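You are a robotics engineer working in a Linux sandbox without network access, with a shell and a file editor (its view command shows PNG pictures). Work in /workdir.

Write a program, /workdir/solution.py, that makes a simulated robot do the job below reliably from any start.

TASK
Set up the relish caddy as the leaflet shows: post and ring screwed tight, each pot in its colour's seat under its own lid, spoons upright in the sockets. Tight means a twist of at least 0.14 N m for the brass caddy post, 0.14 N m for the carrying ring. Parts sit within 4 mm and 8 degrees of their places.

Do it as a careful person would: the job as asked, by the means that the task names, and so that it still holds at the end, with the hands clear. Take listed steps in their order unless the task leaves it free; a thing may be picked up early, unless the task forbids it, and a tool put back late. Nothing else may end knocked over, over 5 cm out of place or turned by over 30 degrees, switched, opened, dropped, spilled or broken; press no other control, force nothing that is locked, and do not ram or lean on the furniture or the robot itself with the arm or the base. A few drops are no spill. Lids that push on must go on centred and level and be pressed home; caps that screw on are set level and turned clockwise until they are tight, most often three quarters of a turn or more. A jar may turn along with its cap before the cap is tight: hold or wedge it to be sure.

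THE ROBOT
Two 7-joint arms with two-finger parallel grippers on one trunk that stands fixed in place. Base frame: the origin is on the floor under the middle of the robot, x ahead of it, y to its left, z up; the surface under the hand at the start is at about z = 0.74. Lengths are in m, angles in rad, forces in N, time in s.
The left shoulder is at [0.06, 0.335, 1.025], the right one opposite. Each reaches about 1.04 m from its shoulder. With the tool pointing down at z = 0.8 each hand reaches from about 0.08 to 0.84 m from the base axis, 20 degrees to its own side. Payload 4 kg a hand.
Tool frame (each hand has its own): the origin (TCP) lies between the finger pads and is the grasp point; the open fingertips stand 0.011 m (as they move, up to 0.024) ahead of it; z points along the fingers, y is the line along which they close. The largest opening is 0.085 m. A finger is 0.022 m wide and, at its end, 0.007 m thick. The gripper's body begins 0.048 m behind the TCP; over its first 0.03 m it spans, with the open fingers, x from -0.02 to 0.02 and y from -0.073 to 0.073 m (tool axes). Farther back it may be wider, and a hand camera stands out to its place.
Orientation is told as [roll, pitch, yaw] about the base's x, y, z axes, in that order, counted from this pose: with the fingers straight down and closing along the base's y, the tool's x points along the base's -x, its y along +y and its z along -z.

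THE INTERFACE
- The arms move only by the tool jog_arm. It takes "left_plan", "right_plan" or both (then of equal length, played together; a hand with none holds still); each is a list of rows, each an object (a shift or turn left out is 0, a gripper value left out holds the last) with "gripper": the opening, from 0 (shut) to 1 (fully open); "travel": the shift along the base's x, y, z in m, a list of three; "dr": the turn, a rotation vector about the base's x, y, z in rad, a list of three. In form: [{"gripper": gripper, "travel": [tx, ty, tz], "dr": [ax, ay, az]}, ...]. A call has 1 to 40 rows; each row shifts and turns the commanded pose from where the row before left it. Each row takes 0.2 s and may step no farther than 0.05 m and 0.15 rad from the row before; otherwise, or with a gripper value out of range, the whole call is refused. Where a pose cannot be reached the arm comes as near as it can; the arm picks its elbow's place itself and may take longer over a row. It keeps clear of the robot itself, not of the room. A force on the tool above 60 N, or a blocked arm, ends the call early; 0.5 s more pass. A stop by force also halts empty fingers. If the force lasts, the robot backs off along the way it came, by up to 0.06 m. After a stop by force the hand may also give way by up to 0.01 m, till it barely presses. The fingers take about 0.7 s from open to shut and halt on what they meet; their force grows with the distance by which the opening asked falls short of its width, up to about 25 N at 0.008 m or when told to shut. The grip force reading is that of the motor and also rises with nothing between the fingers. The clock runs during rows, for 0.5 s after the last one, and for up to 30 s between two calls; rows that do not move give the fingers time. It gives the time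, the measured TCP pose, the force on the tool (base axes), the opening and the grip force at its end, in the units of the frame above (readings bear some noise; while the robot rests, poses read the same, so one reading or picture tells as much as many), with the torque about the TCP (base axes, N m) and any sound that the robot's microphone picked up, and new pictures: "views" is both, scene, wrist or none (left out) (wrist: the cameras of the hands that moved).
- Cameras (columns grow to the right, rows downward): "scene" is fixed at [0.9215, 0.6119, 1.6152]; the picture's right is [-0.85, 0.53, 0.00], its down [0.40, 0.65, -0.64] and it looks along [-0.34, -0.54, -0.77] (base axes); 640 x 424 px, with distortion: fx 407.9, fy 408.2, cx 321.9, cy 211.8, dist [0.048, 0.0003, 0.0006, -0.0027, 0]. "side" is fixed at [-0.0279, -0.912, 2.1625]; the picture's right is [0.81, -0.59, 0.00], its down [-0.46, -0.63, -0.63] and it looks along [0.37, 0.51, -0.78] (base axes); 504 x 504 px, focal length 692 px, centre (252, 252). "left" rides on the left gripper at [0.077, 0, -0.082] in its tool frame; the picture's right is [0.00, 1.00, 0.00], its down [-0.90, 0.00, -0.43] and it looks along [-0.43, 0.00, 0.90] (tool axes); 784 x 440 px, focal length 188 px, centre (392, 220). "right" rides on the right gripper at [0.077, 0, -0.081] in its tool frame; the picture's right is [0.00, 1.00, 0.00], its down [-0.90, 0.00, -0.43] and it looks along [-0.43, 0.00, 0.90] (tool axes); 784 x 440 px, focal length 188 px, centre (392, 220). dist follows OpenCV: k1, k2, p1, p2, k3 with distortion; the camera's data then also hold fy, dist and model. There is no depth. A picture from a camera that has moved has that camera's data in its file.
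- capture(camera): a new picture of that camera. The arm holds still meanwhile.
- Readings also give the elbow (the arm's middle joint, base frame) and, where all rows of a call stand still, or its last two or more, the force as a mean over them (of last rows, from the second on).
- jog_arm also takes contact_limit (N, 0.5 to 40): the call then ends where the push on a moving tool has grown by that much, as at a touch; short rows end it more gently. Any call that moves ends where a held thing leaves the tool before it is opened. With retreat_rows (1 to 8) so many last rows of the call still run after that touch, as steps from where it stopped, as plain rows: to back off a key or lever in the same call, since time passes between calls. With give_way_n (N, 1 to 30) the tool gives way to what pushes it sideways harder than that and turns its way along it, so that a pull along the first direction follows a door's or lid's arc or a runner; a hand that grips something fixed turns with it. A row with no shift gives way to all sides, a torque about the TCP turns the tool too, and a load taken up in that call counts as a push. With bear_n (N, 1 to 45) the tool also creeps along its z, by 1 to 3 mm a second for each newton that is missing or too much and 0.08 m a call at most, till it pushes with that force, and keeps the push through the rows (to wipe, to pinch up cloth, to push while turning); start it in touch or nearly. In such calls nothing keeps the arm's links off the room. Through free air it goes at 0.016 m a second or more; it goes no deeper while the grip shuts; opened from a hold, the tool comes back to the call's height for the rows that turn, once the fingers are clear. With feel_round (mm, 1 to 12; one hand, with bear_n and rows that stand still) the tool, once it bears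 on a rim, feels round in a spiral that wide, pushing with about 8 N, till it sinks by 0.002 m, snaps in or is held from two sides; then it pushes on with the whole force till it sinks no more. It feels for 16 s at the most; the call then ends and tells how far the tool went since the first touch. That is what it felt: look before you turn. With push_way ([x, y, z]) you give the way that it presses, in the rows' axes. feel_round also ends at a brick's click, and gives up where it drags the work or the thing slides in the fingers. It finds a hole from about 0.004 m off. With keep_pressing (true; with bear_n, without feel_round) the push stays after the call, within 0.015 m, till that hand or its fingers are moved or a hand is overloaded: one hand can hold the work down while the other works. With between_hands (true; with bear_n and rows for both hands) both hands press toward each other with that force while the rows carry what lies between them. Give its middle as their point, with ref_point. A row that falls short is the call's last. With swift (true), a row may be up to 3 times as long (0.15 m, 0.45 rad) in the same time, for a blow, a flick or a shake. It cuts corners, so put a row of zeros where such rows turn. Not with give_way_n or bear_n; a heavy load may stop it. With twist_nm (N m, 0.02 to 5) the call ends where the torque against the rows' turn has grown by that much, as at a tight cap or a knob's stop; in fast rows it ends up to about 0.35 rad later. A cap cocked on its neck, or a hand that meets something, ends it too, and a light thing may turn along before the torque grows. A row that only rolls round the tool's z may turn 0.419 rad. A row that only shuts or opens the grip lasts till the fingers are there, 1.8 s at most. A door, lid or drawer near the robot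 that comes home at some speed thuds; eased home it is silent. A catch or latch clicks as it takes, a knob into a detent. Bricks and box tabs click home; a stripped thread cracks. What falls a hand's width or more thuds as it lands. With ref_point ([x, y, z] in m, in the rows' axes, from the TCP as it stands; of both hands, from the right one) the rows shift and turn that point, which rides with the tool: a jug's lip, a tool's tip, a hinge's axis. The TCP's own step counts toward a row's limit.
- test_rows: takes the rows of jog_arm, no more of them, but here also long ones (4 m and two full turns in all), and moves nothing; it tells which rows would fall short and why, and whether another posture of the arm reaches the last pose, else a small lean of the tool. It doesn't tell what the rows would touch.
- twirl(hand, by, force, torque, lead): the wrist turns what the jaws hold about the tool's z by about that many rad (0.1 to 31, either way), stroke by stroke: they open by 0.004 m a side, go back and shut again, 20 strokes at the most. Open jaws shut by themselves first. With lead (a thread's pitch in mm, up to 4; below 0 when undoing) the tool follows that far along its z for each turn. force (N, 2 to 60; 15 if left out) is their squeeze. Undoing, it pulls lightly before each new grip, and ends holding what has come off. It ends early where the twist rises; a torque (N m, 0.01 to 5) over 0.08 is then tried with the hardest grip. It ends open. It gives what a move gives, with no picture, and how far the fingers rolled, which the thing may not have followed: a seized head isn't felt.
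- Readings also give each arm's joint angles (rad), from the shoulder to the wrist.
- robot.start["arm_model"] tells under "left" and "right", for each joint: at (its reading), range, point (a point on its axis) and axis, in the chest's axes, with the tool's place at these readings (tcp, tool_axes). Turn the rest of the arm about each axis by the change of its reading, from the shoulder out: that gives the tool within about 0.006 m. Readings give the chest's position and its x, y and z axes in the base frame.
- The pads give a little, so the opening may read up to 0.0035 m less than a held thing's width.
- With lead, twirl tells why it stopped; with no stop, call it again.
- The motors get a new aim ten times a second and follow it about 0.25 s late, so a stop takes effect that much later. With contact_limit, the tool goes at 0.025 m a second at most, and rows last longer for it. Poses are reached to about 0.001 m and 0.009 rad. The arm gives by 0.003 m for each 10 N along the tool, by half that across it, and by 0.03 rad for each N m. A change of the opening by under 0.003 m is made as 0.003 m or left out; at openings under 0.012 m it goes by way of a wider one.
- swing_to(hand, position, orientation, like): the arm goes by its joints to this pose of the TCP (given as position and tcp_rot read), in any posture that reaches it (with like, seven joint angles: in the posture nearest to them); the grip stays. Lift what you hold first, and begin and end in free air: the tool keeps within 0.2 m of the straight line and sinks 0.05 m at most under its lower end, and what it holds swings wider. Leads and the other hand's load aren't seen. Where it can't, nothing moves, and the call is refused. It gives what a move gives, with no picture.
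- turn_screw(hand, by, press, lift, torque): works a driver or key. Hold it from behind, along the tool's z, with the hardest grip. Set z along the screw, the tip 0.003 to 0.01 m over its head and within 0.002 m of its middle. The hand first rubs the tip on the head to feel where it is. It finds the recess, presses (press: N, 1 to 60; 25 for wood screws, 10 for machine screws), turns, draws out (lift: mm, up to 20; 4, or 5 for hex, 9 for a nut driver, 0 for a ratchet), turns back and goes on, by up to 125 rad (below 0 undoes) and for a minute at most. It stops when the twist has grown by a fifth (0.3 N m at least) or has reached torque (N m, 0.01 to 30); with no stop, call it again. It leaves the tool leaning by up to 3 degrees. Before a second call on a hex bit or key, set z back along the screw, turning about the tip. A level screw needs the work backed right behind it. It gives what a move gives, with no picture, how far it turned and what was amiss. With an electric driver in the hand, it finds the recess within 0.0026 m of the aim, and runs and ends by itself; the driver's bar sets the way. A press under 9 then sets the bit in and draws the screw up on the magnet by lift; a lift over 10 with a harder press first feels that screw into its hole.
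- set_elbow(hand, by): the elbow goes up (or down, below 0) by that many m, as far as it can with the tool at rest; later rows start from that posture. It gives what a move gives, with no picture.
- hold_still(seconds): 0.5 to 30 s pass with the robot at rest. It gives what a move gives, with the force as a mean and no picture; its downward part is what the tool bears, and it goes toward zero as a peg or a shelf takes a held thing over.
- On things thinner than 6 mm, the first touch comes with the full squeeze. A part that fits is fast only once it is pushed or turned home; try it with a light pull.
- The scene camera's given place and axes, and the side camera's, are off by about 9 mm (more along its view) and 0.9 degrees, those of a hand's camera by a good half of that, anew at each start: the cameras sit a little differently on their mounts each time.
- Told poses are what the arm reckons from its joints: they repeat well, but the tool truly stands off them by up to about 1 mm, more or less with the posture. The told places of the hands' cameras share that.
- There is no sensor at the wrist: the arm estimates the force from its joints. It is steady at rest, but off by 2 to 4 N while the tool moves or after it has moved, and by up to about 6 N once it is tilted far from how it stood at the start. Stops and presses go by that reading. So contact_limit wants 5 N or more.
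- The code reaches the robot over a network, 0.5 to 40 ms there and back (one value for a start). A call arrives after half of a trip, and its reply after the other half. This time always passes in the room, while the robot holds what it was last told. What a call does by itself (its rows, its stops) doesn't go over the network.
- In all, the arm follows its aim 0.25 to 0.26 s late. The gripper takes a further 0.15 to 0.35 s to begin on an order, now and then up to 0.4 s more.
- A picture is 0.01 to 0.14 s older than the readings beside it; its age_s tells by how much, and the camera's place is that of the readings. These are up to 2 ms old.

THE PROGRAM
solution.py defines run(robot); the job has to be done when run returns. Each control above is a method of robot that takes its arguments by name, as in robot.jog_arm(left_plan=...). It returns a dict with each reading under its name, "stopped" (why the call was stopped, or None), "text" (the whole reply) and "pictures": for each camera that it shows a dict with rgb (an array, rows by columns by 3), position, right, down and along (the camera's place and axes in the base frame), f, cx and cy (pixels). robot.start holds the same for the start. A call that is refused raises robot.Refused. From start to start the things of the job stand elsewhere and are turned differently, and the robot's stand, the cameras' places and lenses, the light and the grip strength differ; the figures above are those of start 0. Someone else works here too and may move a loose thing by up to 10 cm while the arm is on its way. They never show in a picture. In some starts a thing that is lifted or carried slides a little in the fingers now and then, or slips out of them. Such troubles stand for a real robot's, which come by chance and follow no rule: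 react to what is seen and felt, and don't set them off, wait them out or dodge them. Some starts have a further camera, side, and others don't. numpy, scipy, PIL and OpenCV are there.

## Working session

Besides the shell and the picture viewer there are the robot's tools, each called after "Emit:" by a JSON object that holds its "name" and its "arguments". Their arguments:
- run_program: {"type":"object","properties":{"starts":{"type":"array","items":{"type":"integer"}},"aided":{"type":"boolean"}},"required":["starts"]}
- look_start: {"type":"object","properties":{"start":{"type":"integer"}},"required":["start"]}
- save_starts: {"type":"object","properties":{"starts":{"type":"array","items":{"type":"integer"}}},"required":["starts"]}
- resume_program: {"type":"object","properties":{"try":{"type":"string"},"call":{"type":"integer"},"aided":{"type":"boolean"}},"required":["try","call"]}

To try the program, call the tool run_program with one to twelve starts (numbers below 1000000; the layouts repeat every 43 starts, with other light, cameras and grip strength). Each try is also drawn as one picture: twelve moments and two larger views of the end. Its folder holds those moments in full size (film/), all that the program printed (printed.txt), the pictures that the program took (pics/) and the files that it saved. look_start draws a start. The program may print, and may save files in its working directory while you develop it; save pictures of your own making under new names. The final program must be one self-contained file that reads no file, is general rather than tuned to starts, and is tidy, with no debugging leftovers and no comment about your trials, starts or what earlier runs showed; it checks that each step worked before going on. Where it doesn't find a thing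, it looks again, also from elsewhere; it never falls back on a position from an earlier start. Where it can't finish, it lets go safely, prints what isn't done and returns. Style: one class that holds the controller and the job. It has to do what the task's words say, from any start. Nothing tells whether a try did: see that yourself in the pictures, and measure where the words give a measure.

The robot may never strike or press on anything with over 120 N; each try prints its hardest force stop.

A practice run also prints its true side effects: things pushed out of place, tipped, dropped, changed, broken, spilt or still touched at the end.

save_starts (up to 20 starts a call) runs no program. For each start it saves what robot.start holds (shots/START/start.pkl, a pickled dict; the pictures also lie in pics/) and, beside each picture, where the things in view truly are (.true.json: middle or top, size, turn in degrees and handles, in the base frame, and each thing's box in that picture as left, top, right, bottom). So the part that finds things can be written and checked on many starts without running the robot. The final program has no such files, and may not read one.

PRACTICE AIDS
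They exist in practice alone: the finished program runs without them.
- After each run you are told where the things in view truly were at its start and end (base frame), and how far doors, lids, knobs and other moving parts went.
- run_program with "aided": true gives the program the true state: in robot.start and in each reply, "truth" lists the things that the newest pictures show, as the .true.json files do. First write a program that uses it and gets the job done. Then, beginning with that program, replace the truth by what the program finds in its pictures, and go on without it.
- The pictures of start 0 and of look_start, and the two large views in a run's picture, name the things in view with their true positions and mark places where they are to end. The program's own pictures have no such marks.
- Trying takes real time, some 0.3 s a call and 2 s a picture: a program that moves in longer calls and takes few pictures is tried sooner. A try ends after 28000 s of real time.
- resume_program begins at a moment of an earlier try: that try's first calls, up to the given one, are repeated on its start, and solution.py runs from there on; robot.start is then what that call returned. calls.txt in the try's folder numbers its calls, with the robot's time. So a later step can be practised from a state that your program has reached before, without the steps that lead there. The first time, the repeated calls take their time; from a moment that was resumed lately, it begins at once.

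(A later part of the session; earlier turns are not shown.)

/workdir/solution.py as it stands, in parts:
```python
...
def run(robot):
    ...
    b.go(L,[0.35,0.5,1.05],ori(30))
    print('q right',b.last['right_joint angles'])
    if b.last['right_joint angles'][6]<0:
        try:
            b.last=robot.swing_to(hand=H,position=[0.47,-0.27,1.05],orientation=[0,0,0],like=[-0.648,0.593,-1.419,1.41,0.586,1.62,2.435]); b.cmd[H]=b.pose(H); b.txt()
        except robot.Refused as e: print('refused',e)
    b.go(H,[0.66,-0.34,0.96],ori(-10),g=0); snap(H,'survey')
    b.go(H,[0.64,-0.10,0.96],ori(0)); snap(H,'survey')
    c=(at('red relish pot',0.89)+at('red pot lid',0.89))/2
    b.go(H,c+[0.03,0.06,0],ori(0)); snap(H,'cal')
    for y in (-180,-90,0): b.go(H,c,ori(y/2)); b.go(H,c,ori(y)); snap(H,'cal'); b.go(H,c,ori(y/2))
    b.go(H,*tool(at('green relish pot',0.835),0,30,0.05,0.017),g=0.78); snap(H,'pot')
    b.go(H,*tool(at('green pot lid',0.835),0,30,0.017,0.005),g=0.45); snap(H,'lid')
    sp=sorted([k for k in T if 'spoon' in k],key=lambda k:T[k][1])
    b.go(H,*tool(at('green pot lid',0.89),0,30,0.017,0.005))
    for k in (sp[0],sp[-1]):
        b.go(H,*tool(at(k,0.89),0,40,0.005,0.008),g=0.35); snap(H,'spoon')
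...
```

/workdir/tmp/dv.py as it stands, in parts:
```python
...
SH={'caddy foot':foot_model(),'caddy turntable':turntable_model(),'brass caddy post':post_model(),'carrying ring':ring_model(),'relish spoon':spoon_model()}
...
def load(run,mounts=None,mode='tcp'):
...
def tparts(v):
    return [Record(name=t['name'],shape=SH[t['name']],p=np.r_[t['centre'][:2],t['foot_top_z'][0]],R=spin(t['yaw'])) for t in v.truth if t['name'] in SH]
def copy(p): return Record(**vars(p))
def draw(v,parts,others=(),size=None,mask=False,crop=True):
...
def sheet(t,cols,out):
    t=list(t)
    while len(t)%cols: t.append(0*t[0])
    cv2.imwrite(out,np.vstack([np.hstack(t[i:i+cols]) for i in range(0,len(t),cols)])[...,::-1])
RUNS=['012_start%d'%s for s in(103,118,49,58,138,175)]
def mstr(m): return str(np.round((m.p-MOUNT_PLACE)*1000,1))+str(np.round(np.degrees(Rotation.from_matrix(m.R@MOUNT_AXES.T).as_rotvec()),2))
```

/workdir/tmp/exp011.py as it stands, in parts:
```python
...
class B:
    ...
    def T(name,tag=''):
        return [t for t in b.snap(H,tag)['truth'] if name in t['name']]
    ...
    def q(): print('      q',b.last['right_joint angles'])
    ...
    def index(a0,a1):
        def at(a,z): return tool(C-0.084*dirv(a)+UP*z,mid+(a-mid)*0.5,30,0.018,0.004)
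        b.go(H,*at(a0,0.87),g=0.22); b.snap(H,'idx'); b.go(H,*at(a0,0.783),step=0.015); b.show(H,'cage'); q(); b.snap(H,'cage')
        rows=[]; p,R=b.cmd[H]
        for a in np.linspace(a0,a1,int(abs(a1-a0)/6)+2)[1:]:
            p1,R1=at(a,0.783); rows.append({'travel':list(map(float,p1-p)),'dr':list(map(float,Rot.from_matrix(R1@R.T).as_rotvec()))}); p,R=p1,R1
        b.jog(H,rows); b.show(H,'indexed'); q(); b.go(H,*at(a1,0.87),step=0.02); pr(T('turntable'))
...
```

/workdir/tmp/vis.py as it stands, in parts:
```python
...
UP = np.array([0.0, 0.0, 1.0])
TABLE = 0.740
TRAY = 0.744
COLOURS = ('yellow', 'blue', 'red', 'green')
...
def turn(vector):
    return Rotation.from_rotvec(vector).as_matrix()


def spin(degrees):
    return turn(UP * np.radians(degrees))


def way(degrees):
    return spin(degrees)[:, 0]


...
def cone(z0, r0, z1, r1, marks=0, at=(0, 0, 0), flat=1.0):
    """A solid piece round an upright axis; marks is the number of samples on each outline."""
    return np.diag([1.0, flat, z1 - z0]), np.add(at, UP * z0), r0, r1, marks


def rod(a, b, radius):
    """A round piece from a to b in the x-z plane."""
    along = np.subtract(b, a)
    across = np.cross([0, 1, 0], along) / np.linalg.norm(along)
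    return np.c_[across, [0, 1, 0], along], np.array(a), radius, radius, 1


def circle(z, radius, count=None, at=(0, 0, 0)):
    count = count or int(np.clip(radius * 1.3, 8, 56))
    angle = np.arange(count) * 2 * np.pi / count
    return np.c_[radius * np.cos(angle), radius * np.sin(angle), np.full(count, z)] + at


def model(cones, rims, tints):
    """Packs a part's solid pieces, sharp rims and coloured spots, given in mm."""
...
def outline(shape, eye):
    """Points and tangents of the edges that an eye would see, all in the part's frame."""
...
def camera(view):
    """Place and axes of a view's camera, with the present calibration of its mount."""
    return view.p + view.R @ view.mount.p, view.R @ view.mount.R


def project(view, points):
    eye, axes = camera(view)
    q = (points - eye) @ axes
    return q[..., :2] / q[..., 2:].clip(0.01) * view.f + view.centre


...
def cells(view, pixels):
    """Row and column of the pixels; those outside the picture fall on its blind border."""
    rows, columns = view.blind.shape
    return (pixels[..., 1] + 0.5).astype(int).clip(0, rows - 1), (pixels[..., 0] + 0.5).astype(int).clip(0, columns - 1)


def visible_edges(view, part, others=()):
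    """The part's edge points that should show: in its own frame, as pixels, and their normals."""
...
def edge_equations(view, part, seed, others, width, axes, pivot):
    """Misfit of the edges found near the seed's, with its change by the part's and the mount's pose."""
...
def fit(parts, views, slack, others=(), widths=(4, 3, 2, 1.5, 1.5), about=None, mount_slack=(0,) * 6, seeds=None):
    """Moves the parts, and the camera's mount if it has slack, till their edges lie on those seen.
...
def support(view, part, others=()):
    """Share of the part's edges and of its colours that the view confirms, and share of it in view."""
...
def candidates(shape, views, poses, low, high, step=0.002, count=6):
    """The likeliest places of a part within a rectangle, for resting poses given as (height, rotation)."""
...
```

View /workdir/tmp/a.png

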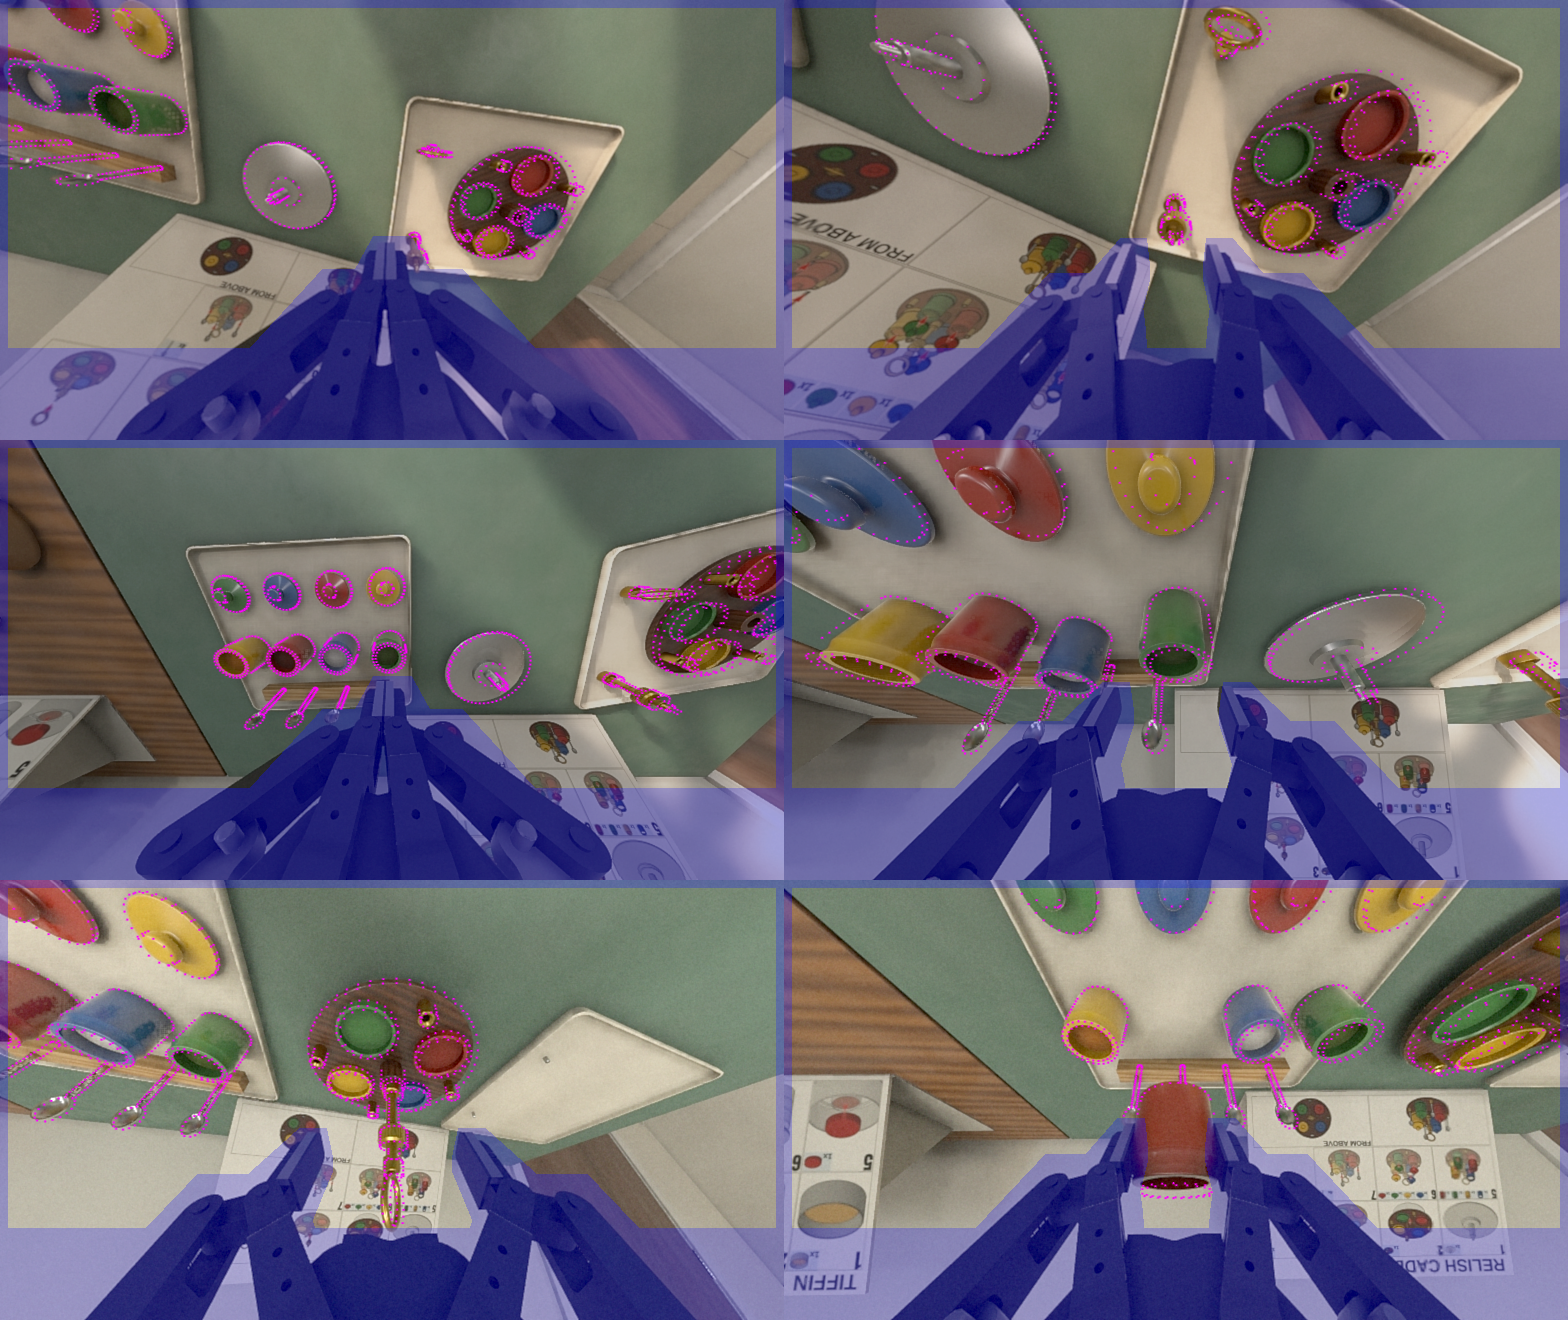

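View /workdir/tmp/b.png

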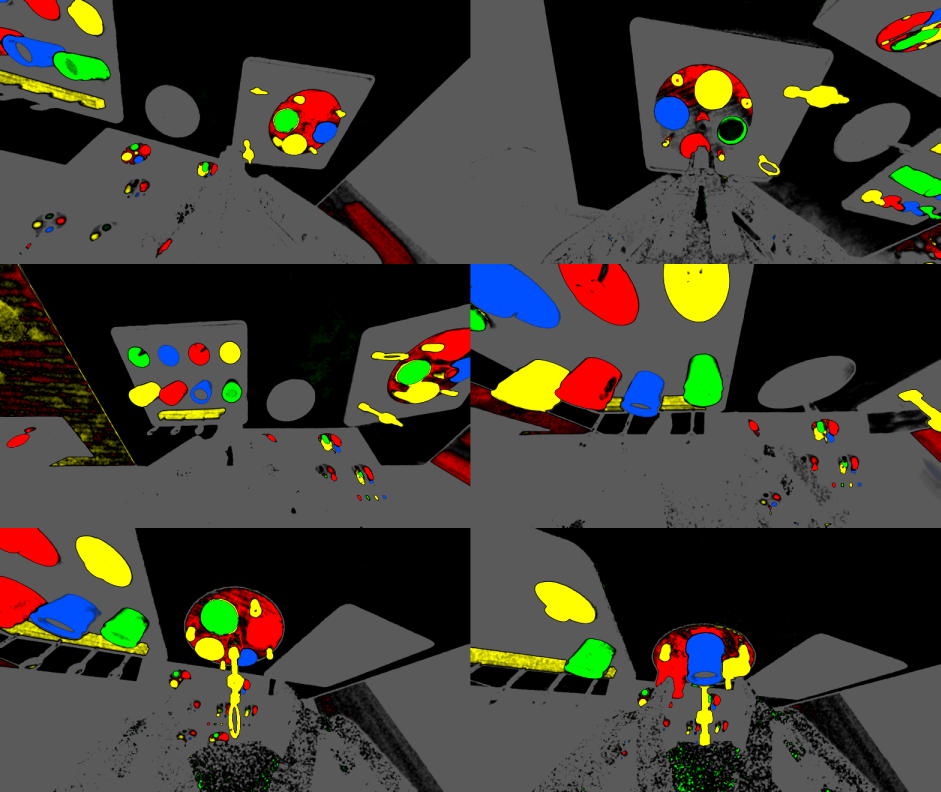

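```bash
cd /workdir/tmp; cat > t2.py <<'E'
from dv import *
np.set_printoptions(suppress=True,linewidth=200)
def find(name,views,low,high,z,yaws,step,slack):
    t=time.time(); C=candidates(SH[name],views,[(z,spin(a)) for a in yaws],low,high,step); out=[]
    for c in C:
        fit([c],views,slack); s=np.array([support(v,c) for v in views]); w=s[:,2]/max(s[:,2].sum(),1e-6); out.append((round(s[:,0]@w,2),round(s[:,1]@w,2),round(s[:,2].max(),2),c))
    return sorted(out,key=lambda o:-o[0]*(.3+o[1])),time.time()-t
for run in RUNS:
    V,M=load(run); T={}
    for v in V[:11]:
        for p in tparts(v): T.setdefault(p.name,p)
    for name,vs,low,high,z,yaws,step in [('caddy foot',V[0:1],(.42,-.1),(.82,.36),TABLE,[0],.003),('caddy turntable',V[1:2],(.45,.25),(.8,.7),TRAY,range(0,360,15),.004),('brass caddy post',V[0:2],(.42,.1),(.82,.7),TRAY,[0],.002),('carrying ring',V[0:2],(.42,.1),(.82,.7),TRAY,range(0,180,20),.002)]+[(c+n,V[9:11],(.42,-.5),(.82,.2),TRAY,[0],.002) for c in('green','yellow') for n in(' relish pot',' pot lid')]:
        o,t=find(name,vs,low,high,z,yaws,step,[.01,.01,.005,0,0,.2*(len(yaws)>1)])
        print(run[-3:],name[:14].ljust(14),'%.1fs'%t,' '.join('%.2f/%.2f/%.1f@%d'%(a,b,c,np.linalg.norm(p.p-T[name].p)*1000) for a,b,c,p in o[:5]))
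E
python3 t2.py
```

```text
103 caddy foot     0.2s 0.64/1.00/1.0@5 0.36/1.00/0.3@309 0.27/0.71/1.0@234 0.22/0.83/0.8@240 0.19/1.00/0.5@242
103 caddy turntabl 0.6s 0.71/1.00/1.0@6 0.29/1.00/1.0@4 0.28/1.00/1.0@7 0.21/0.68/1.0@16 0.16/0.75/1.0@12
103 brass caddy po 0.2s 0.55/1.00/1.0@5 0.25/1.00/1.0@14 0.19/0.88/1.0@142 0.21/0.67/1.0@150 0.17/0.88/1.0@146
103 carrying ring  1.5s 0.61/0.98/1.0@5 0.30/0.92/1.0@167 0.35/0.72/1.0@150 0.28/0.77/1.0@152 0.23/0.91/1.0@170
103 green relish p 0.2s 0.59/0.99/1.0@9 0.35/0.29/1.0@247 0.17/0.58/1.0@23 0.23/0.12/1.0@207 0.12/0.44/1.0@29
103 green pot lid  0.2s 0.62/0.94/1.0@8 0.30/0.70/1.0@249 0.27/0.58/1.0@277 0.19/0.60/1.0@226 0.17/0.53/1.0@234
103 yellow relish  0.2s 0.64/0.97/1.0@8 0.62/0.92/1.0@9 0.31/0.51/1.0@244 0.22/0.46/1.0@178 0.21/0.43/1.0@169
103 yellow pot lid 0.3s 0.65/1.00/1.0@9 0.37/0.88/1.0@259 0.31/0.99/1.0@253 0.27/0.77/1.0@21 0.32/0.54/1.0@302
118 caddy foot     0.2s 0.69/0.98/1.0@10 0.27/0.73/0.6@242 0.25/0.75/0.9@216 0.23/0.76/1.0@225 0.21/0.78/1.0@254
118 caddy turntabl 0.5s 0.55/1.00/1.0@9 0.29/0.44/1.0@9 0.20/0.57/1.0@23 0.19/0.54/1.0@19 0.21/0.45/1.0@35
118 brass caddy po 0.2s 0.57/1.00/1.0@9 0.23/0.74/1.0@80 0.21/0.58/1.0@157 0.21/0.57/1.0@8 0.15/0.88/1.0@128
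118 carrying ring  1.8s 0.58/0.96/1.0@9 0.33/0.98/1.0@163 0.29/1.00/1.0@158 0.31/0.69/1.0@139 0.24/0.91/1.0@154
118 green relish p 0.2s 0.55/0.90/1.0@3 0.28/0.36/1.0@230 0.55/0.01/1.0@77 0.24/0.41/1.0@37 0.20/0.48/1.0@15
118 green pot lid  0.2s 0.62/0.83/1.0@4 0.33/0.94/1.0@271 0.33/0.73/1.0@7 0.31/0.43/1.0@316 0.24/0.60/1.0@266
118 yellow relish  0.2s 0.62/0.86/1.0@3 0.25/0.50/1.0@237 0.23/0.54/1.0@141 0.27/0.40/1.0@217 0.21/0.58/1.0@105
118 yellow pot lid 0.2s 0.62/0.91/1.0@3 0.41/0.92/1.0@252 0.41/0.90/1.0@9 0.40/0.77/1.0@264 0.37/0.57/1.0@223
t49 caddy foot     0.2s 0.71/1.00/1.0@8 0.34/0.83/1.0@168 0.25/1.00/0.5@261 0.23/1.00/0.2@331 0.20/0.91/0.5@247
t49 caddy turntabl 0.7s 0.77/1.00/1.0@9 0.23/0.65/1.0@15 0.18/0.73/1.0@17 0.25/0.41/1.0@26 0.30/0.23/1.0@10
t49 brass caddy po 0.2s 0.59/1.00/1.0@7 0.28/0.87/1.0@8 0.18/0.90/1.0@150 0.24/0.57/1.0@144 0.18/0.79/1.0@127
t49 carrying ring  1.3s 0.66/0.87/1.0@7 0.36/0.91/1.0@174 0.30/1.00/1.0@178 0.33/0.80/1.0@152 0.30/0.91/1.0@193
t49 green relish p 0.2s 0.67/0.88/1.0@6 0.34/0.28/1.0@232 0.22/0.37/1.0@224 0.22/0.34/1.0@21 0.22/0.18/1.0@35
t49 green pot lid  0.2s 0.68/0.94/1.0@7 0.36/0.73/1.0@244 0.38/0.55/1.0@241 0.34/0.58/1.0@245 0.30/0.52/1.0@286
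t49 yellow relish  0.3s 0.69/0.99/1.0@6 0.49/0.81/1.0@7 0.22/0.74/1.0@23 0.31/0.37/1.0@261 0.25/0.34/1.0@225
t49 yellow pot lid 0.6s 0.66/0.92/1.0@5 0.36/0.76/1.0@260 0.30/0.82/1.0@258 0.31/0.55/1.0@300 0.30/0.43/1.0@177
t58 caddy foot     0.2s 0.77/1.00/1.0@9 0.25/0.89/1.0@214 0.22/0.88/0.9@234 0.21/0.83/0.9@228 0.27/0.56/1.0@300
t58 caddy turntabl 0.6s 0.79/0.87/1.0@7 0.45/0.36/0.7@84 0.43/0.39/0.4@111 0.26/0.74/0.5@106 0.26/0.61/0.4@117
t58 brass caddy po 0.2s 0.62/1.00/1.0@6 0.28/0.88/1.0@142 0.22/0.84/1.0@137 0.22/0.78/1.0@149 0.21/0.77/1.0@146
t58 carrying ring  1.5s 0.67/1.00/1.0@6 0.32/1.00/1.0@178 0.36/0.84/1.0@178 0.30/1.00/1.0@184 0.31/0.88/1.0@171
t58 green relish p 0.2s 0.58/0.82/1.0@7 0.33/0.36/1.0@230 0.31/0.33/1.0@234 0.22/0.51/1.0@13 0.23/0.45/1.0@19
t58 green pot lid  0.2s 0.59/0.81/1.0@10 0.47/0.76/1.0@11 0.38/0.80/1.0@247 0.41/0.71/1.0@243 0.31/0.69/1.0@273
t58 yellow relish  0.2s 0.62/0.86/1.0@11 0.24/0.58/1.0@17 0.24/0.53/1.0@136 0.27/0.38/1.0@250 0.23/0.44/1.0@95
t58 yellow pot lid 0.3s 0.65/0.92/1.0@11 0.42/0.95/1.0@251 0.25/0.66/1.0@244 0.23/0.72/1.0@237 0.26/0.54/1.0@292
138 caddy foot     0.2s 0.79/1.00/0.9@8 0.37/0.88/0.3@221 0.35/0.62/1.0@294 0.30/0.61/1.0@261 0.21/0.83/1.0@251
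138 caddy turntabl 0.6s 0.79/1.00/1.0@6 0.38/1.00/1.0@9 0.19/0.70/1.0@5 0.31/0.28/0.9@87 0.27/0.28/1.0@7
138 brass caddy po 0.2s 0.58/1.00/1.0@6 0.26/0.83/1.0@142 0.26/0.67/1.0@148 0.23/0.78/1.0@156 0.21/0.64/1.0@83
138 carrying ring  1.7s 0.61/1.00/1.0@5 0.35/0.99/1.0@179 0.31/1.00/1.0@175 0.30/0.87/1.0@171 0.30/0.84/1.0@193
138 green relish p 0.2s 0.55/0.86/1.0@13 0.24/0.68/1.0@19 0.27/0.34/1.0@249 0.19/0.43/1.0@22 0.25/0.15/1.0@207
138 green pot lid  0.2s 0.69/0.80/1.0@14 0.40/0.83/1.0@248 0.29/0.78/1.0@258 0.23/0.56/1.0@229 0.22/0.55/1.0@283
138 yellow relish  0.2s 0.62/0.76/1.0@9 0.24/0.55/1.0@189 0.30/0.38/1.0@234 0.21/0.53/1.0@138 0.19/0.58/1.0@16
138 yellow pot lid 0.2s 0.68/0.92/1.0@14 0.38/0.93/1.0@250 0.39/0.73/1.0@247 0.38/0.74/1.0@24 0.28/0.61/1.0@283
175 caddy foot     0.2s 0.75/0.99/1.0@4 0.38/0.83/0.4@240 0.33/0.86/0.4@235 0.25/0.93/0.9@193 0.29/0.75/1.0@189
175 caddy turntabl 0.7s 0.77/1.00/1.0@6 0.29/0.92/1.0@8 0.22/0.82/1.0@12 0.21/0.53/1.0@20 0.21/0.50/1.0@18
175 brass caddy po 0.2s 0.58/1.00/1.0@5 0.29/0.78/1.0@157 0.26/0.83/1.0@150 0.22/0.83/1.0@138 0.20/0.78/1.0@145
175 carrying ring  1.5s 0.62/0.97/1.0@6 0.37/0.94/1.0@170 0.35/0.97/1.0@173 0.27/1.00/1.0@170 0.31/0.74/1.0@143
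175 green relish p 0.1s 0.70/0.98/1.0@4 0.25/0.47/1.0@249 0.20/0.46/1.0@21 0.17/0.19/1.0@37
175 green pot lid  0.2s 0.70/0.80/1.0@3 0.38/0.76/1.0@267 0.31/0.64/1.0@246 0.34/0.46/1.0@310 0.24/0.43/1.0@22
175 yellow relish  0.2s 0.79/0.94/1.0@3 0.28/0.60/1.0@233 0.27/0.59/1.0@12 0.30/0.50/1.0@247 0.23/0.51/1.0@202
175 yellow pot lid 0.2s 0.69/0.92/1.0@4 0.40/0.80/1.0@236 0.35/0.93/1.0@9 0.36/0.61/1.0@280 0.29/0.65/1.0@190
```

```bash
cd /workdir/tmp; cat > t3.py <<'E'
from dv import *
np.set_printoptions(suppress=True,linewidth=200)
MS=[.006,.006,.006,.01,.01,.01]
def calib(views,parts):
    seeds=[]
    for v in views:
        row=[]
        for p in parts:
            best=None
            for c in candidates(p.shape,[v],[(p.p[2],p.R)],p.p[:2]-.02,p.p[:2]+.02,count=2):
                fit([c],[v],[.01,.01,.008,.02,.02,.1*('turnt' in p.name)],widths=(5,4,3,2,1.5,1.5)); s=support(v,c)
                if s[0]>.42 and s[2]>.6 and (best is None or s[0]>best[0]): best=(s[0],c)
            row.append(best and best[1])
        seeds.append(row)
    fit(parts,views,[.02,.02,0,0,0,.2*('turnt' in parts[0].name)],parts,widths=(2,2,2,1.5,1.5,1.5),mount_slack=MS,seeds=seeds)
    return [sum(s is not None for s in r) for r in seeds]
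def calibrated(run,mode='tcp',verbose=False):
    V,M=load(run,mode=mode); T={}
    for v in V[:15]:
        for p in tparts(v): T.setdefault(p.name,p)
    for h,vs,names in(('left',V[1:6],['caddy turntable']),('right',V[10:15],[c+n for c in COLOURS for n in(' relish pot',' pot lid')])):
        P=[copy(T[n]) for n in names]
        for p in P: p.p=p.p+[.004,-.003,0]
        t=time.time(); n=calib(vs,P); M[h].margin=7
        if verbose: print(run[-3:],mode,h,mstr(M[h]),n,'%.1fs'%(time.time()-t),'err',np.round(np.mean([p.p-T[p.name].p for p in P],0)*1000,1)[:2],'sup',np.round([np.mean([support(v,p,P)[0] for p in P]) for v in vs],2))
    return V,M
if __name__=='__main__':
  for run in RUNS:
    for mode in('tcp','cam'):
        V,M=calibrated(run,mode,True); o=[]
        for i,name in[(3,'caddy turntable'),(4,'caddy turntable'),(5,'caddy turntable'),(6,'brass caddy post'),(7,'carrying ring'),(8,'caddy foot'),(15,'green relish pot'),(16,'green pot lid'),(18,'caddy foot')]:
            A=tparts(V[i]); t=[p for p in A if p.name==name]
            if not t: continue
            p=t[0]; p0=p.p.copy(); fit([p],[V[i]],[.01,.01,0,0,0,.1*('turn' in name or 'ring' in name)],A); o.append(f'{name.split()[-1][:4]}{np.round((p.p-p0)*1000,1)[:2]}{support(V[i],p,A)[0]:.2f}')
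        print('      ',' '.join(o))
E
python3 t3.py
```

```text
103 tcp left [-1.5  2.3 -4.4][-0.6   0.45 -0.44] [1, 1, 1, 1, 1] 0.3s err [-0.5  0.2] sup [0.72 0.71 0.73 0.71 0.73]
103 tcp right [ 0.9  5.3 -8. ][-0.12  0.15  0.29] [8, 8, 8, 6, 8] 1.3s err [ 0. -0.] sup [0.71 0.72 0.71 0.59 0.71]
       turn[-0.5  0.2]0.73 turn[-0.6  0.3]0.71 turn[-0.7  0.2]0.73 post[0.9 1.2]0.60 ring[0.1 1.1]0.63 foot[0.6 1.5]0.69 pot[0.4 0.7]0.75 lid[ 0.5 -0.4]0.70 foot[0.5 0.9]0.66
103 cam left [-0.9  2.1 -4.8][-0.67  0.38 -0.36] [1, 1, 1, 1, 1] 0.3s err [-0.9 -0.6] sup [0.72 0.71 0.73 0.7  0.72]
103 cam right [ 1.1  5.2 -7.5][-0.18  0.11  0.39] [8, 8, 8, 6, 8] 1.1s err [0.7 0.4] sup [0.71 0.72 0.71 0.58 0.72]
       turn[-1.  -0.6]0.73 turn[-0.6 -0.7]0.72 turn[-1.1 -0.4]0.73 post[0.3 0.3]0.60 ring[-0.1 -0. ]0.63 foot[-0.   0.8]0.69 pot[1.3 1.2]0.75 lid[1.1 0.2]0.69 foot[1.9 2.2]0.64
118 tcp left [-4.8  4.2 -0.8][ 0.17 -0.72  0.34] [1, 1, 1, 1, 1] 0.3s err [ 0.1 -0.2] sup [0.71 0.72 0.72 0.7  0.73]
118 tcp right [ 0.1  0.  -6. ][ 0.06 -0.18 -0.53] [8, 8, 8, 6, 8] 1.1s err [ 0.5 -0.2] sup [0.74 0.74 0.74 0.61 0.75]
       turn[ 0.1 -0.1]0.71 turn[ 0.1 -0.2]0.71 turn[ 0.2 -0.2]0.73 post[0.6 0.2]0.60 ring[-0.3  1.3]0.62 foot[ 0.4 -0.4]0.68 pot[1.1 0.5]0.78 lid[ 0.6 -0.4]0.71 foot[-0.4 -0.2]0.50
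118 cam left [-4.6  3.9 -1.5][ 0.04 -0.68  0.45] [1, 1, 1, 1, 1] 0.3s err [ 1.5 -0.4] sup [0.72 0.71 0.72 0.7  0.73]
118 cam right [ 0.   0.2 -5.9][ 0.11 -0.04 -0.49] [8, 8, 8, 6, 8] 1.2s err [-0.4 -0.1] sup [0.74 0.73 0.75 0.61 0.75]
       turn[ 1.4 -0.5]0.72 turn[ 1.5 -0.5]0.70 turn[ 1.7 -0.6]0.74 post[2.1 0. ]0.60 ring[1.4 0.8]0.61 foot[ 1.6 -0.8]0.70 pot[0.2 0.6]0.77 lid[-0.5 -0.4]0.70 foot[-1.1  0.1]0.50
t49 tcp left [ 3.7 -0.5 -7.8][-0.38 -0.11 -0.01] [1, 1, 1, 1, 1] 0.3s err [0.2 0.2] sup [0.77 0.77 0.74 0.74 0.76]
t49 tcp right [-5.2 -1.3 -3.1][ 0.47  0.24 -0.1 ] [8, 8, 8, 6, 8] 2.3s err [-0.1 -0.1] sup [0.73 0.75 0.74 0.61 0.75]
       turn[0.1 0.1]0.72 turn[0.5 0.1]0.75 turn[0.4 0.2]0.77 post[-0.   0.1]0.62 ring[0.6 0.2]0.67 foot[0.4 0.6]0.72 pot[-0.5 -0.2]0.78 lid[0.4 0.4]0.76 foot[-1.3  0.3]0.74
t49 cam left [ 3.8 -0.7 -8.9][-0.45 -0.05 -0.  ] [1, 1, 1, 1, 1] 0.3s err [0.9 1.2] sup [0.77 0.77 0.74 0.74 0.77]
t49 cam right [-5.  -1.3 -2.7][0.44 0.2  0.05] [8, 8, 8, 6, 8] 1.4s err [-0.7 -0.6] sup [0.72 0.75 0.73 0.61 0.74]
       turn[0.8 1.1]0.73 turn[1.  1.2]0.75 turn[0.9 1.4]0.77 post[0.8 1. ]0.63 ring[1.3 1.3]0.67 foot[1.3 1.6]0.72 pot[-1.4 -1. ]0.79 lid[-0.5 -0.2]0.76 foot[-1.2 -1.8]0.45
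t58 tcp left [ 5.7  3.  -4.6][-0.48 -0.43 -0.1 ] [1, 1, 1, 1, 1] 0.3s err [0.1 0.4] sup [0.79 0.79 0.82 0.79 0.8 ]
t58 tcp right [  1.   -1.1 -11.7][0.06 0.47 0.47] [8, 8, 8, 6, 8] 2.3s err [-0.1  0.8] sup [0.71 0.74 0.73 0.6  0.77]
       turn[0.2 0.4]0.81 turn[0.1 0.5]0.79 turn[0.2 0.4]0.80 post[0.5 0. ]0.70 ring[-0.1  0.5]0.65 foot[0.7 0.4]0.74 pot[0.2 2.2]0.78 lid[0.1 2.2]0.67 foot[-0.4  3.1]0.58
t58 cam left [ 5.9  3.1 -5.3][-0.46 -0.39 -0.19] [1, 1, 1, 1, 1] 0.3s err [ 0.8 -0.3] sup [0.79 0.79 0.81 0.79 0.81]
t58 cam right [  1.4  -1.1 -11.3][0.08 0.43 0.45] [8, 8, 8, 6, 8] 1.7s err [-0.5  1.5] sup [0.71 0.74 0.73 0.61 0.77]
       turn[ 0.8 -0.3]0.81 turn[ 0.8 -0.3]0.79 turn[ 0.8 -0.2]0.81 post[ 1.3 -1. ]0.70 ring[ 0.4 -0.1]0.65 foot[ 1.5 -0.5]0.73 pot[0.1 3.1]0.78 lid[-0.3  2.2]0.67 foot[0.9 1.8]0.33
138 tcp left [ 0.5  1.1 -5.6][ 0.48  0.45 -0.4 ] [1, 1, 1, 1, 1] 0.3s err [-0.6  0.8] sup [0.78 0.77 0.75 0.76 0.78]
138 tcp right [  6.    3.3 -12.4][-0.16  0.36  0.48] [8, 8, 8, 6, 8] 1.8s err [-0.4  0.1] sup [0.75 0.72 0.73 0.61 0.74]
       turn[-0.7  0.8]0.76 turn[-0.6  0.7]0.76 turn[-0.6  0.7]0.78 post[-0.2  1.8]0.60 ring[0. 1.]0.71 foot[ 0.4 -0. ]0.72 pot[ 2.3 -0.7]0.75 lid[-0.8 -0.1]0.70 foot[0. 0.]0.00
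138 cam left [ 0.8  1.4 -6.1][ 0.54  0.47 -0.43] [1, 1, 1, 1, 1] 0.3s err [-0.5  1.6] sup [0.77 0.77 0.75 0.75 0.78]
138 cam right [  6.5   3.4 -12.1][-0.09  0.36  0.2 ] [8, 8, 8, 6, 8] 1.7s err [-0.4 -0.5] sup [0.75 0.72 0.73 0.6  0.74]
       turn[-0.9  1.4]0.76 turn[-0.6  1.4]0.76 turn[-0.5  1.7]0.78 post[0.3 2.5]0.60 ring[-0.1  2. ]0.73 foot[0.8 0.2]0.75 pot[ 1.7 -1. ]0.73 lid[-1.4 -0.6]0.69 foot[0. 0.]0.00
175 tcp left [-2.1 -3.9  3. ][-0.15 -0.41 -0.14] [1, 1, 1, 1, 1] 0.3s err [-0.4 -0.7] sup [0.77 0.77 0.78 0.77 0.79]
175 tcp right [3.9 1.2 1.3][ 0.46 -0.07  0.24] [8, 8, 8, 6, 6] 1.2s err [-0.1 -0.4] sup [0.74 0.74 0.73 0.53 0.76]
       turn[-0.4 -0.6]0.78 turn[-0.5 -0.6]0.77 turn[-0.3 -0.8]0.79 post[ 0.6 -0.8]0.63 ring[0.5 0.2]0.72 foot[0.6 0.1]0.76 pot[ 0.2 -0.3]0.76 lid[0.1 0. ]0.67 foot[-0.7  1.4]0.57
175 cam left [-1.3 -2.7  2.1][ 0.13 -0.51 -0.09] [1, 1, 1, 1, 1] 0.3s err [-0.2 -1.7] sup [0.78 0.76 0.78 0.77 0.78]
175 cam right [4.3 1.3 1.9][ 0.47 -0.13  0.33] [8, 8, 8, 6, 6] 1.3s err [-0.4  0.4] sup [0.73 0.74 0.73 0.53 0.76]
       turn[-0.2 -1.7]0.78 turn[-0.2 -1.8]0.77 turn[ 0.  -1.5]0.78 post[ 0.6 -1.5]0.64 ring[ 0.5 -0.9]0.72 foot[ 0.6 -0.8]0.76 pot[-1.3  0.7]0.77 lid[-0.8  1.1]0.67 foot[-1.1  1.9]0.57
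```

```bash
cd /workdir/tmp; cat > t4.py <<'E'
from dv import *
from t3 import calibrated
import vis
np.set_printoptions(suppress=True,linewidth=200)
def foot(q): return model([cone(0,q['r0'],q['z1'],q['r1']),cone(q['z1'],69,13.5,24),cone(13.5,24,q['z3'],q['r3']),cone(q['z3'],q['r4'],q['z4'],q['r4'],10),cone(q['z4'],q['r5'],66,q['r5'],4)],[circle(0,q['r0'],56),circle(q['z1'],q['r1'],56),circle(q['z3'],q['r3'],12),circle(q['z4'],q['r4'],8)],[('grey',[[0,0,0]])])
def tt(q):
    cones=[cone(0,q['r0'],q['z1'],q['r1']),cone(8,q['hr'],35,q['hr'],4)]; rims=[circle(q['z0'],q['r0'],56),circle(q['z1'],q['r1'],56),circle(q['hz'],q['hr'],18),circle(q['hz'],q['hi'],9)]
    for k in range(4):
        s,o=q['sd']*way(45+90*k),q['kd']*way(90*k)
        cones+=[cone(8,min(q['sr'],q['sr0']),q['sz'],q['sr'],at=s),cone(8,q['kr'],q['kz'],q['kr'],4,o)]
        rims+=[circle(8,q['sr0'],24,s),circle(q['sz'],q['sr'],24,s),circle(q['sz'],q['si'],16,s),circle(q['kz'],q['kr'],10,o),circle(q['kz2'],q['ki'],8,o)]
    return model(cones,rims,[('grey',[[0,0,0]])])
def post(q): return model([cone(0,q['r0'],q['z1'],q['r0'],4),cone(14,q['r1'],56,q['r1'],10),cone(q['z2'],q['r2'],q['z3'],q['r2'],5),cone(71,q['r3'],q['z4'],q['r3'],3),cone(84,q['r4'],94,q['r4'],3)],[circle(q['z0'],q['r0'],13),circle(q['z1'],q['r0'],13),circle(q['z2'],q['r2'],16),circle(q['z3'],q['r2'],16),circle(q['z4'],q['r3'],8)],[('grey',[[0,0,0]])])
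def ring(q):
    loop=circle(0,q['R'],24)[:,[0,2,1]]+q['zc']*UP
    return model([cone(0,q['r0'],q['z1'],q['r0'],4)]+[rod(a,b,q['t']) for a,b in zip(loop,np.roll(loop,-1,0))],[circle(q['z0'],q['r0'],10),circle(q['z1'],q['r0'],10)],[('grey',[[0,0,0]])])
def pot(q): return model([cone(q['z0'],q['r0'],8,q['r1']),cone(8,q['r1'],45,q['r2'],8),cone(45,q['r2'],q['z3'],q['r3'])],[circle(q['z0'],q['r0'],31),circle(q['z3'],q['r3'],30),circle(q['z4'],q['r4'],25)],[('grey',[[0,0,0]])])
def lid(q): return model([cone(0,19,6,19),cone(q['z0'],q['r0'],q['z1'],q['r1']),cone(q['z1'],q['r1'],15,7),cone(15,7,20,7),cone(20,q['r2'],28,q['r2'],3),cone(28,8,q['z3'],7)],[circle(q['z0'],q['r0'],32),circle(q['z1'],q['r1'],32),circle(q['z3'],q['r3'],11)],[('grey',[[0,0,0]])])
def spoon(q):
    a=np.linspace(0.1,np.pi-0.1,9); b=np.c_[q['zc']-q['a']*np.cos(a),q['b']*np.sin(a)]
    return model([cone(q['z'],q['r'],68,q['r'],14)]+[cone(*x,*y,1,flat=q['f']/10) for x,y in zip(b,b[1:])],[circle(q['z'],q['r'],8)],[('grey',[[0,0,0]])])
K={'foot':(foot,dict(r0=70,r1=70,z1=7,z3=20,r3=22,r4=6.5,z4=56,r5=2.5)),'turntable':(tt,dict(z0=0,r0=98,r1=98,z1=8,hr=14,hz=35,hi=7.2,sd=60,kd=84,sr=29.5,sr0=29.5,sz=17,si=26,kr=7,kz=29,kz2=28,ki=3.5)),'post':(post,dict(z0=0,r0=10,z1=14,r1=5,z2=56,r2=13,z3=71,r3=5,z4=84,r4=2.5)),'ring':(ring,dict(R=19.2,zc=33,r0=8,z0=0,z1=12,t=2.8)),'pot':(pot,dict(z0=0,r0=24,r1=25,r2=25,z3=55,r3=23,z4=55,r4=19)),'lid':(lid,dict(z0=6,r0=25,z1=9.5,r1=25,r2=9,z3=29,r3=8.3)),'spoon':(spoon,dict(zc=83,a=15,b=10.5,r=3,f=3.33,z=19))}
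Q={k:dict(v[1]) for k,v in K.items()}
kind=lambda n:n.split()[-1]
names=[(k,n) for k in K for n in K[k][1]]; NS=len(names)
D=[]
for run in RUNS:
    V,M=calibrated(run); P={}
    for v in V:
        v.parts=[P.setdefault((v.h,p.name,tuple(np.round(p.p,2))),p) for p in tparts(v)]
        del v.tints
    for p in P.values(): p.p0=p.p.copy()
    D.append((V,M,list(P.values())))
for it,w in enumerate((3,2.5,2,2,1.5,1.5,1.5)):
    S={k:K[k][0](Q[k]) for k in K}; dS={(k,n):K[k][0]({**Q[k],n:Q[k][n]+.01}) for k,n in names}
    Hs=np.eye(NS)*1.0; gs=np.array([Q[k][n]-K[k][1][n] for k,n in names])*1.0; back=[]; stats={}
    for V,M,P in D:
        for p in P: p.shape=S[kind(p.name)]
        n=NS+12+3*len(P); H=np.zeros((n,n)); g=np.zeros(n)
        for v in V:
            eye,fr=camera(v)
            for p in v.parts:
                if np.linalg.norm(p.p-eye)>0.33 or np.abs(project(v,p.p)[0]-392)>230: continue
                k=kind(p.name); e=(eye-p.p)@p.R; L0=outline(p.shape,e)[0]
                loc,pix,nr=visible_edges(v,p,v.parts); sh=~v.blind[cells(v,pix)]
                if sh.sum()<8: continue
                loc=loc[sh]; mis,wt,bp,bm=edge_equations(v,p,p,v.parts,w,np.eye(3),p.p)
                idx=np.abs(loc[:,None]-L0).sum(2).argmin(1); J=np.zeros((len(mis),n))
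                for j,(kk,nn) in enumerate(names):
                    if kk==k:
                        L1=outline(dS[kk,nn],e)[0]
                        if len(L1)==len(L0): J[:,j]=(((L1-L0)[idx]/.01)@p.R.T*bp[:,:3]).sum(1)
                h=NS+6*(v.h=='right'); J[:,h:h+6]=bm*[1e-3,1e-3,1e-3,.0175,.0175,.0175]; i=NS+12+3*[id(x) for x in P].index(id(p)); J[:,i:i+3]=bp[:,[0,1,5]]*[1e-3,1e-3,.0175]
                tr=wt/(1+(mis/(w/4))**2); H+=J.T*tr@J; g+=J.T@(tr*mis); stats.setdefault(k,[]).append(np.abs(mis))
        for i,p in enumerate(P): a=NS+12+3*i; H[a:a+3,a:a+3]+=np.diag([2,2,1]); g[a:a+2]+=2*(p.p-p.p0)[:2]*1000
        B=np.linalg.inv(H[NS:,NS:]+1e-3*np.eye(n-NS)); Hs+=H[:NS,:NS]-H[:NS,NS:]@B@H[NS:,:NS]; gs+=g[:NS]-H[:NS,NS:]@B@g[NS:]; back.append((B,H[NS:,:NS],g[NS:]))
    ds=-1.3*np.linalg.solve(Hs,gs)
    for (k,n),d in zip(names,ds): Q[k][n]+=d
    for (V,M,P),(B,C,g) in zip(D,back):
        d=-B@(g+C@ds)
        for j,h in enumerate(('left','right')): M[h].p=M[h].p+d[6*j:6*j+3]*1e-3; M[h].R=turn(d[6*j+3:6*j+6]*.0175)@M[h].R
        for i,p in enumerate(P): x=d[12+3*i:15+3*i]; p.p=p.p+[x[0]*1e-3,x[1]*1e-3,0]; p.R=spin(x[2])@p.R
print({k:round(float(np.median(np.concatenate(v))),2) for k,v in stats.items()})
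for k in K: print(k,{n:round(float(x),1) for n,x in Q[k].items()})
for r,(V,M,P) in zip(RUNS,D): print(r,mstr(M['left']),mstr(M['right']))
V=D[3][0]; g=lambda i,n:draw(V[i],[p for p in V[i].parts if n in p.name][-1:],V[i].parts,390)
sheet([g(5,'turnt'),g(8,'foot'),g(6,'post'),g(7,'post'),g(6,'ring'),g(7,'ring'),g(15,'green relish'),g(16,'green pot lid'),g(14,'red pot lid'),g(14,'red relish'),g(18,'spoon'),g(17,'spoon')],4,'a.png')
E
time python3 t4.py
```

```text
{'ring': 0.33, 'turntable': 0.27, 'post': 0.28, 'foot': 0.34, 'pot': 0.24, 'spoon': 0.45, 'lid': 0.3}
foot {'r0': 68.5, 'r1': 69.6, 'z1': 7.7, 'z3': 20.3, 'r3': 22.0, 'r4': 6.7, 'z4': 55.4, 'r5': 2.3}
turntable {'z0': 0.6, 'r0': 97.3, 'r1': 97.7, 'z1': 7.7, 'hr': 14.0, 'hz': 35.2, 'hi': 7.0, 'sd': 60.1, 'kd': 83.9, 'sr': 29.6, 'sr0': 28.9, 'sz': 17.6, 'si': 26.1, 'kr': 7.0, 'kz': 29.7, 'kz2': 28.0, 'ki': 3.5}
post {'z0': 0.7, 'r0': 10.0, 'z1': 14.7, 'r1': 5.2, 'z2': 57.8, 'r2': 13.0, 'z3': 71.5, 'r3': 5.3, 'z4': 84.7, 'r4': 2.5}
ring {'R': 19.1, 'zc': 34.5, 'r0': 7.7, 'z0': 0.4, 'z1': 13.3, 't': 2.8}
pot {'z0': 2.3, 'r0': 25.0, 'r1': 25.4, 'r2': 24.7, 'z3': 54.8, 'r3': 23.2, 'z4': 55.3, 'r4': 18.8}
lid {'z0': 6.6, 'r0': 24.8, 'z1': 10.1, 'r1': 24.7, 'r2': 8.8, 'z3': 29.6, 'r3': 7.7}
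spoon {'zc': 83.0, 'a': 14.4, 'b': 10.5, 'r': 2.9, 'f': 3.3, 'z': 21.7}
012_start103 [-1.3  3.3 -4.1][-0.38  0.35 -0.2 ] [ 0.9  5.2 -7.8][-0.14  0.13  0.27]
012_start118 [-4.1  4.  -0.4][ 0.12 -0.93  0.2 ] [-0.5  0.2 -5.8][ 0.08 -0.03 -0.47]
012_start49 [ 3.1 -0.4 -8.1][-0.35  0.04 -0.02] [-5.6 -1.3 -2.7][0.47 0.31 0.02]
012_start58 [ 5.8  3.4 -4.5][-0.4  -0.5   0.04] [  1.  -2. -12.][-0.12  0.49  0.49]
012_start138 [ 0.8  1.  -5.6][0.31 0.31 0.16] [  6.4   2.9 -11.6][-0.17  0.21  0.16]
012_start175 [-1.8 -3.2  3. ][-0.02 -0.5   0.08] [3.7 1.  2. ][ 0.42 -0.1   0.26]
real	1m5.547s
user	1m41.101s
sys	0m2.222s
```

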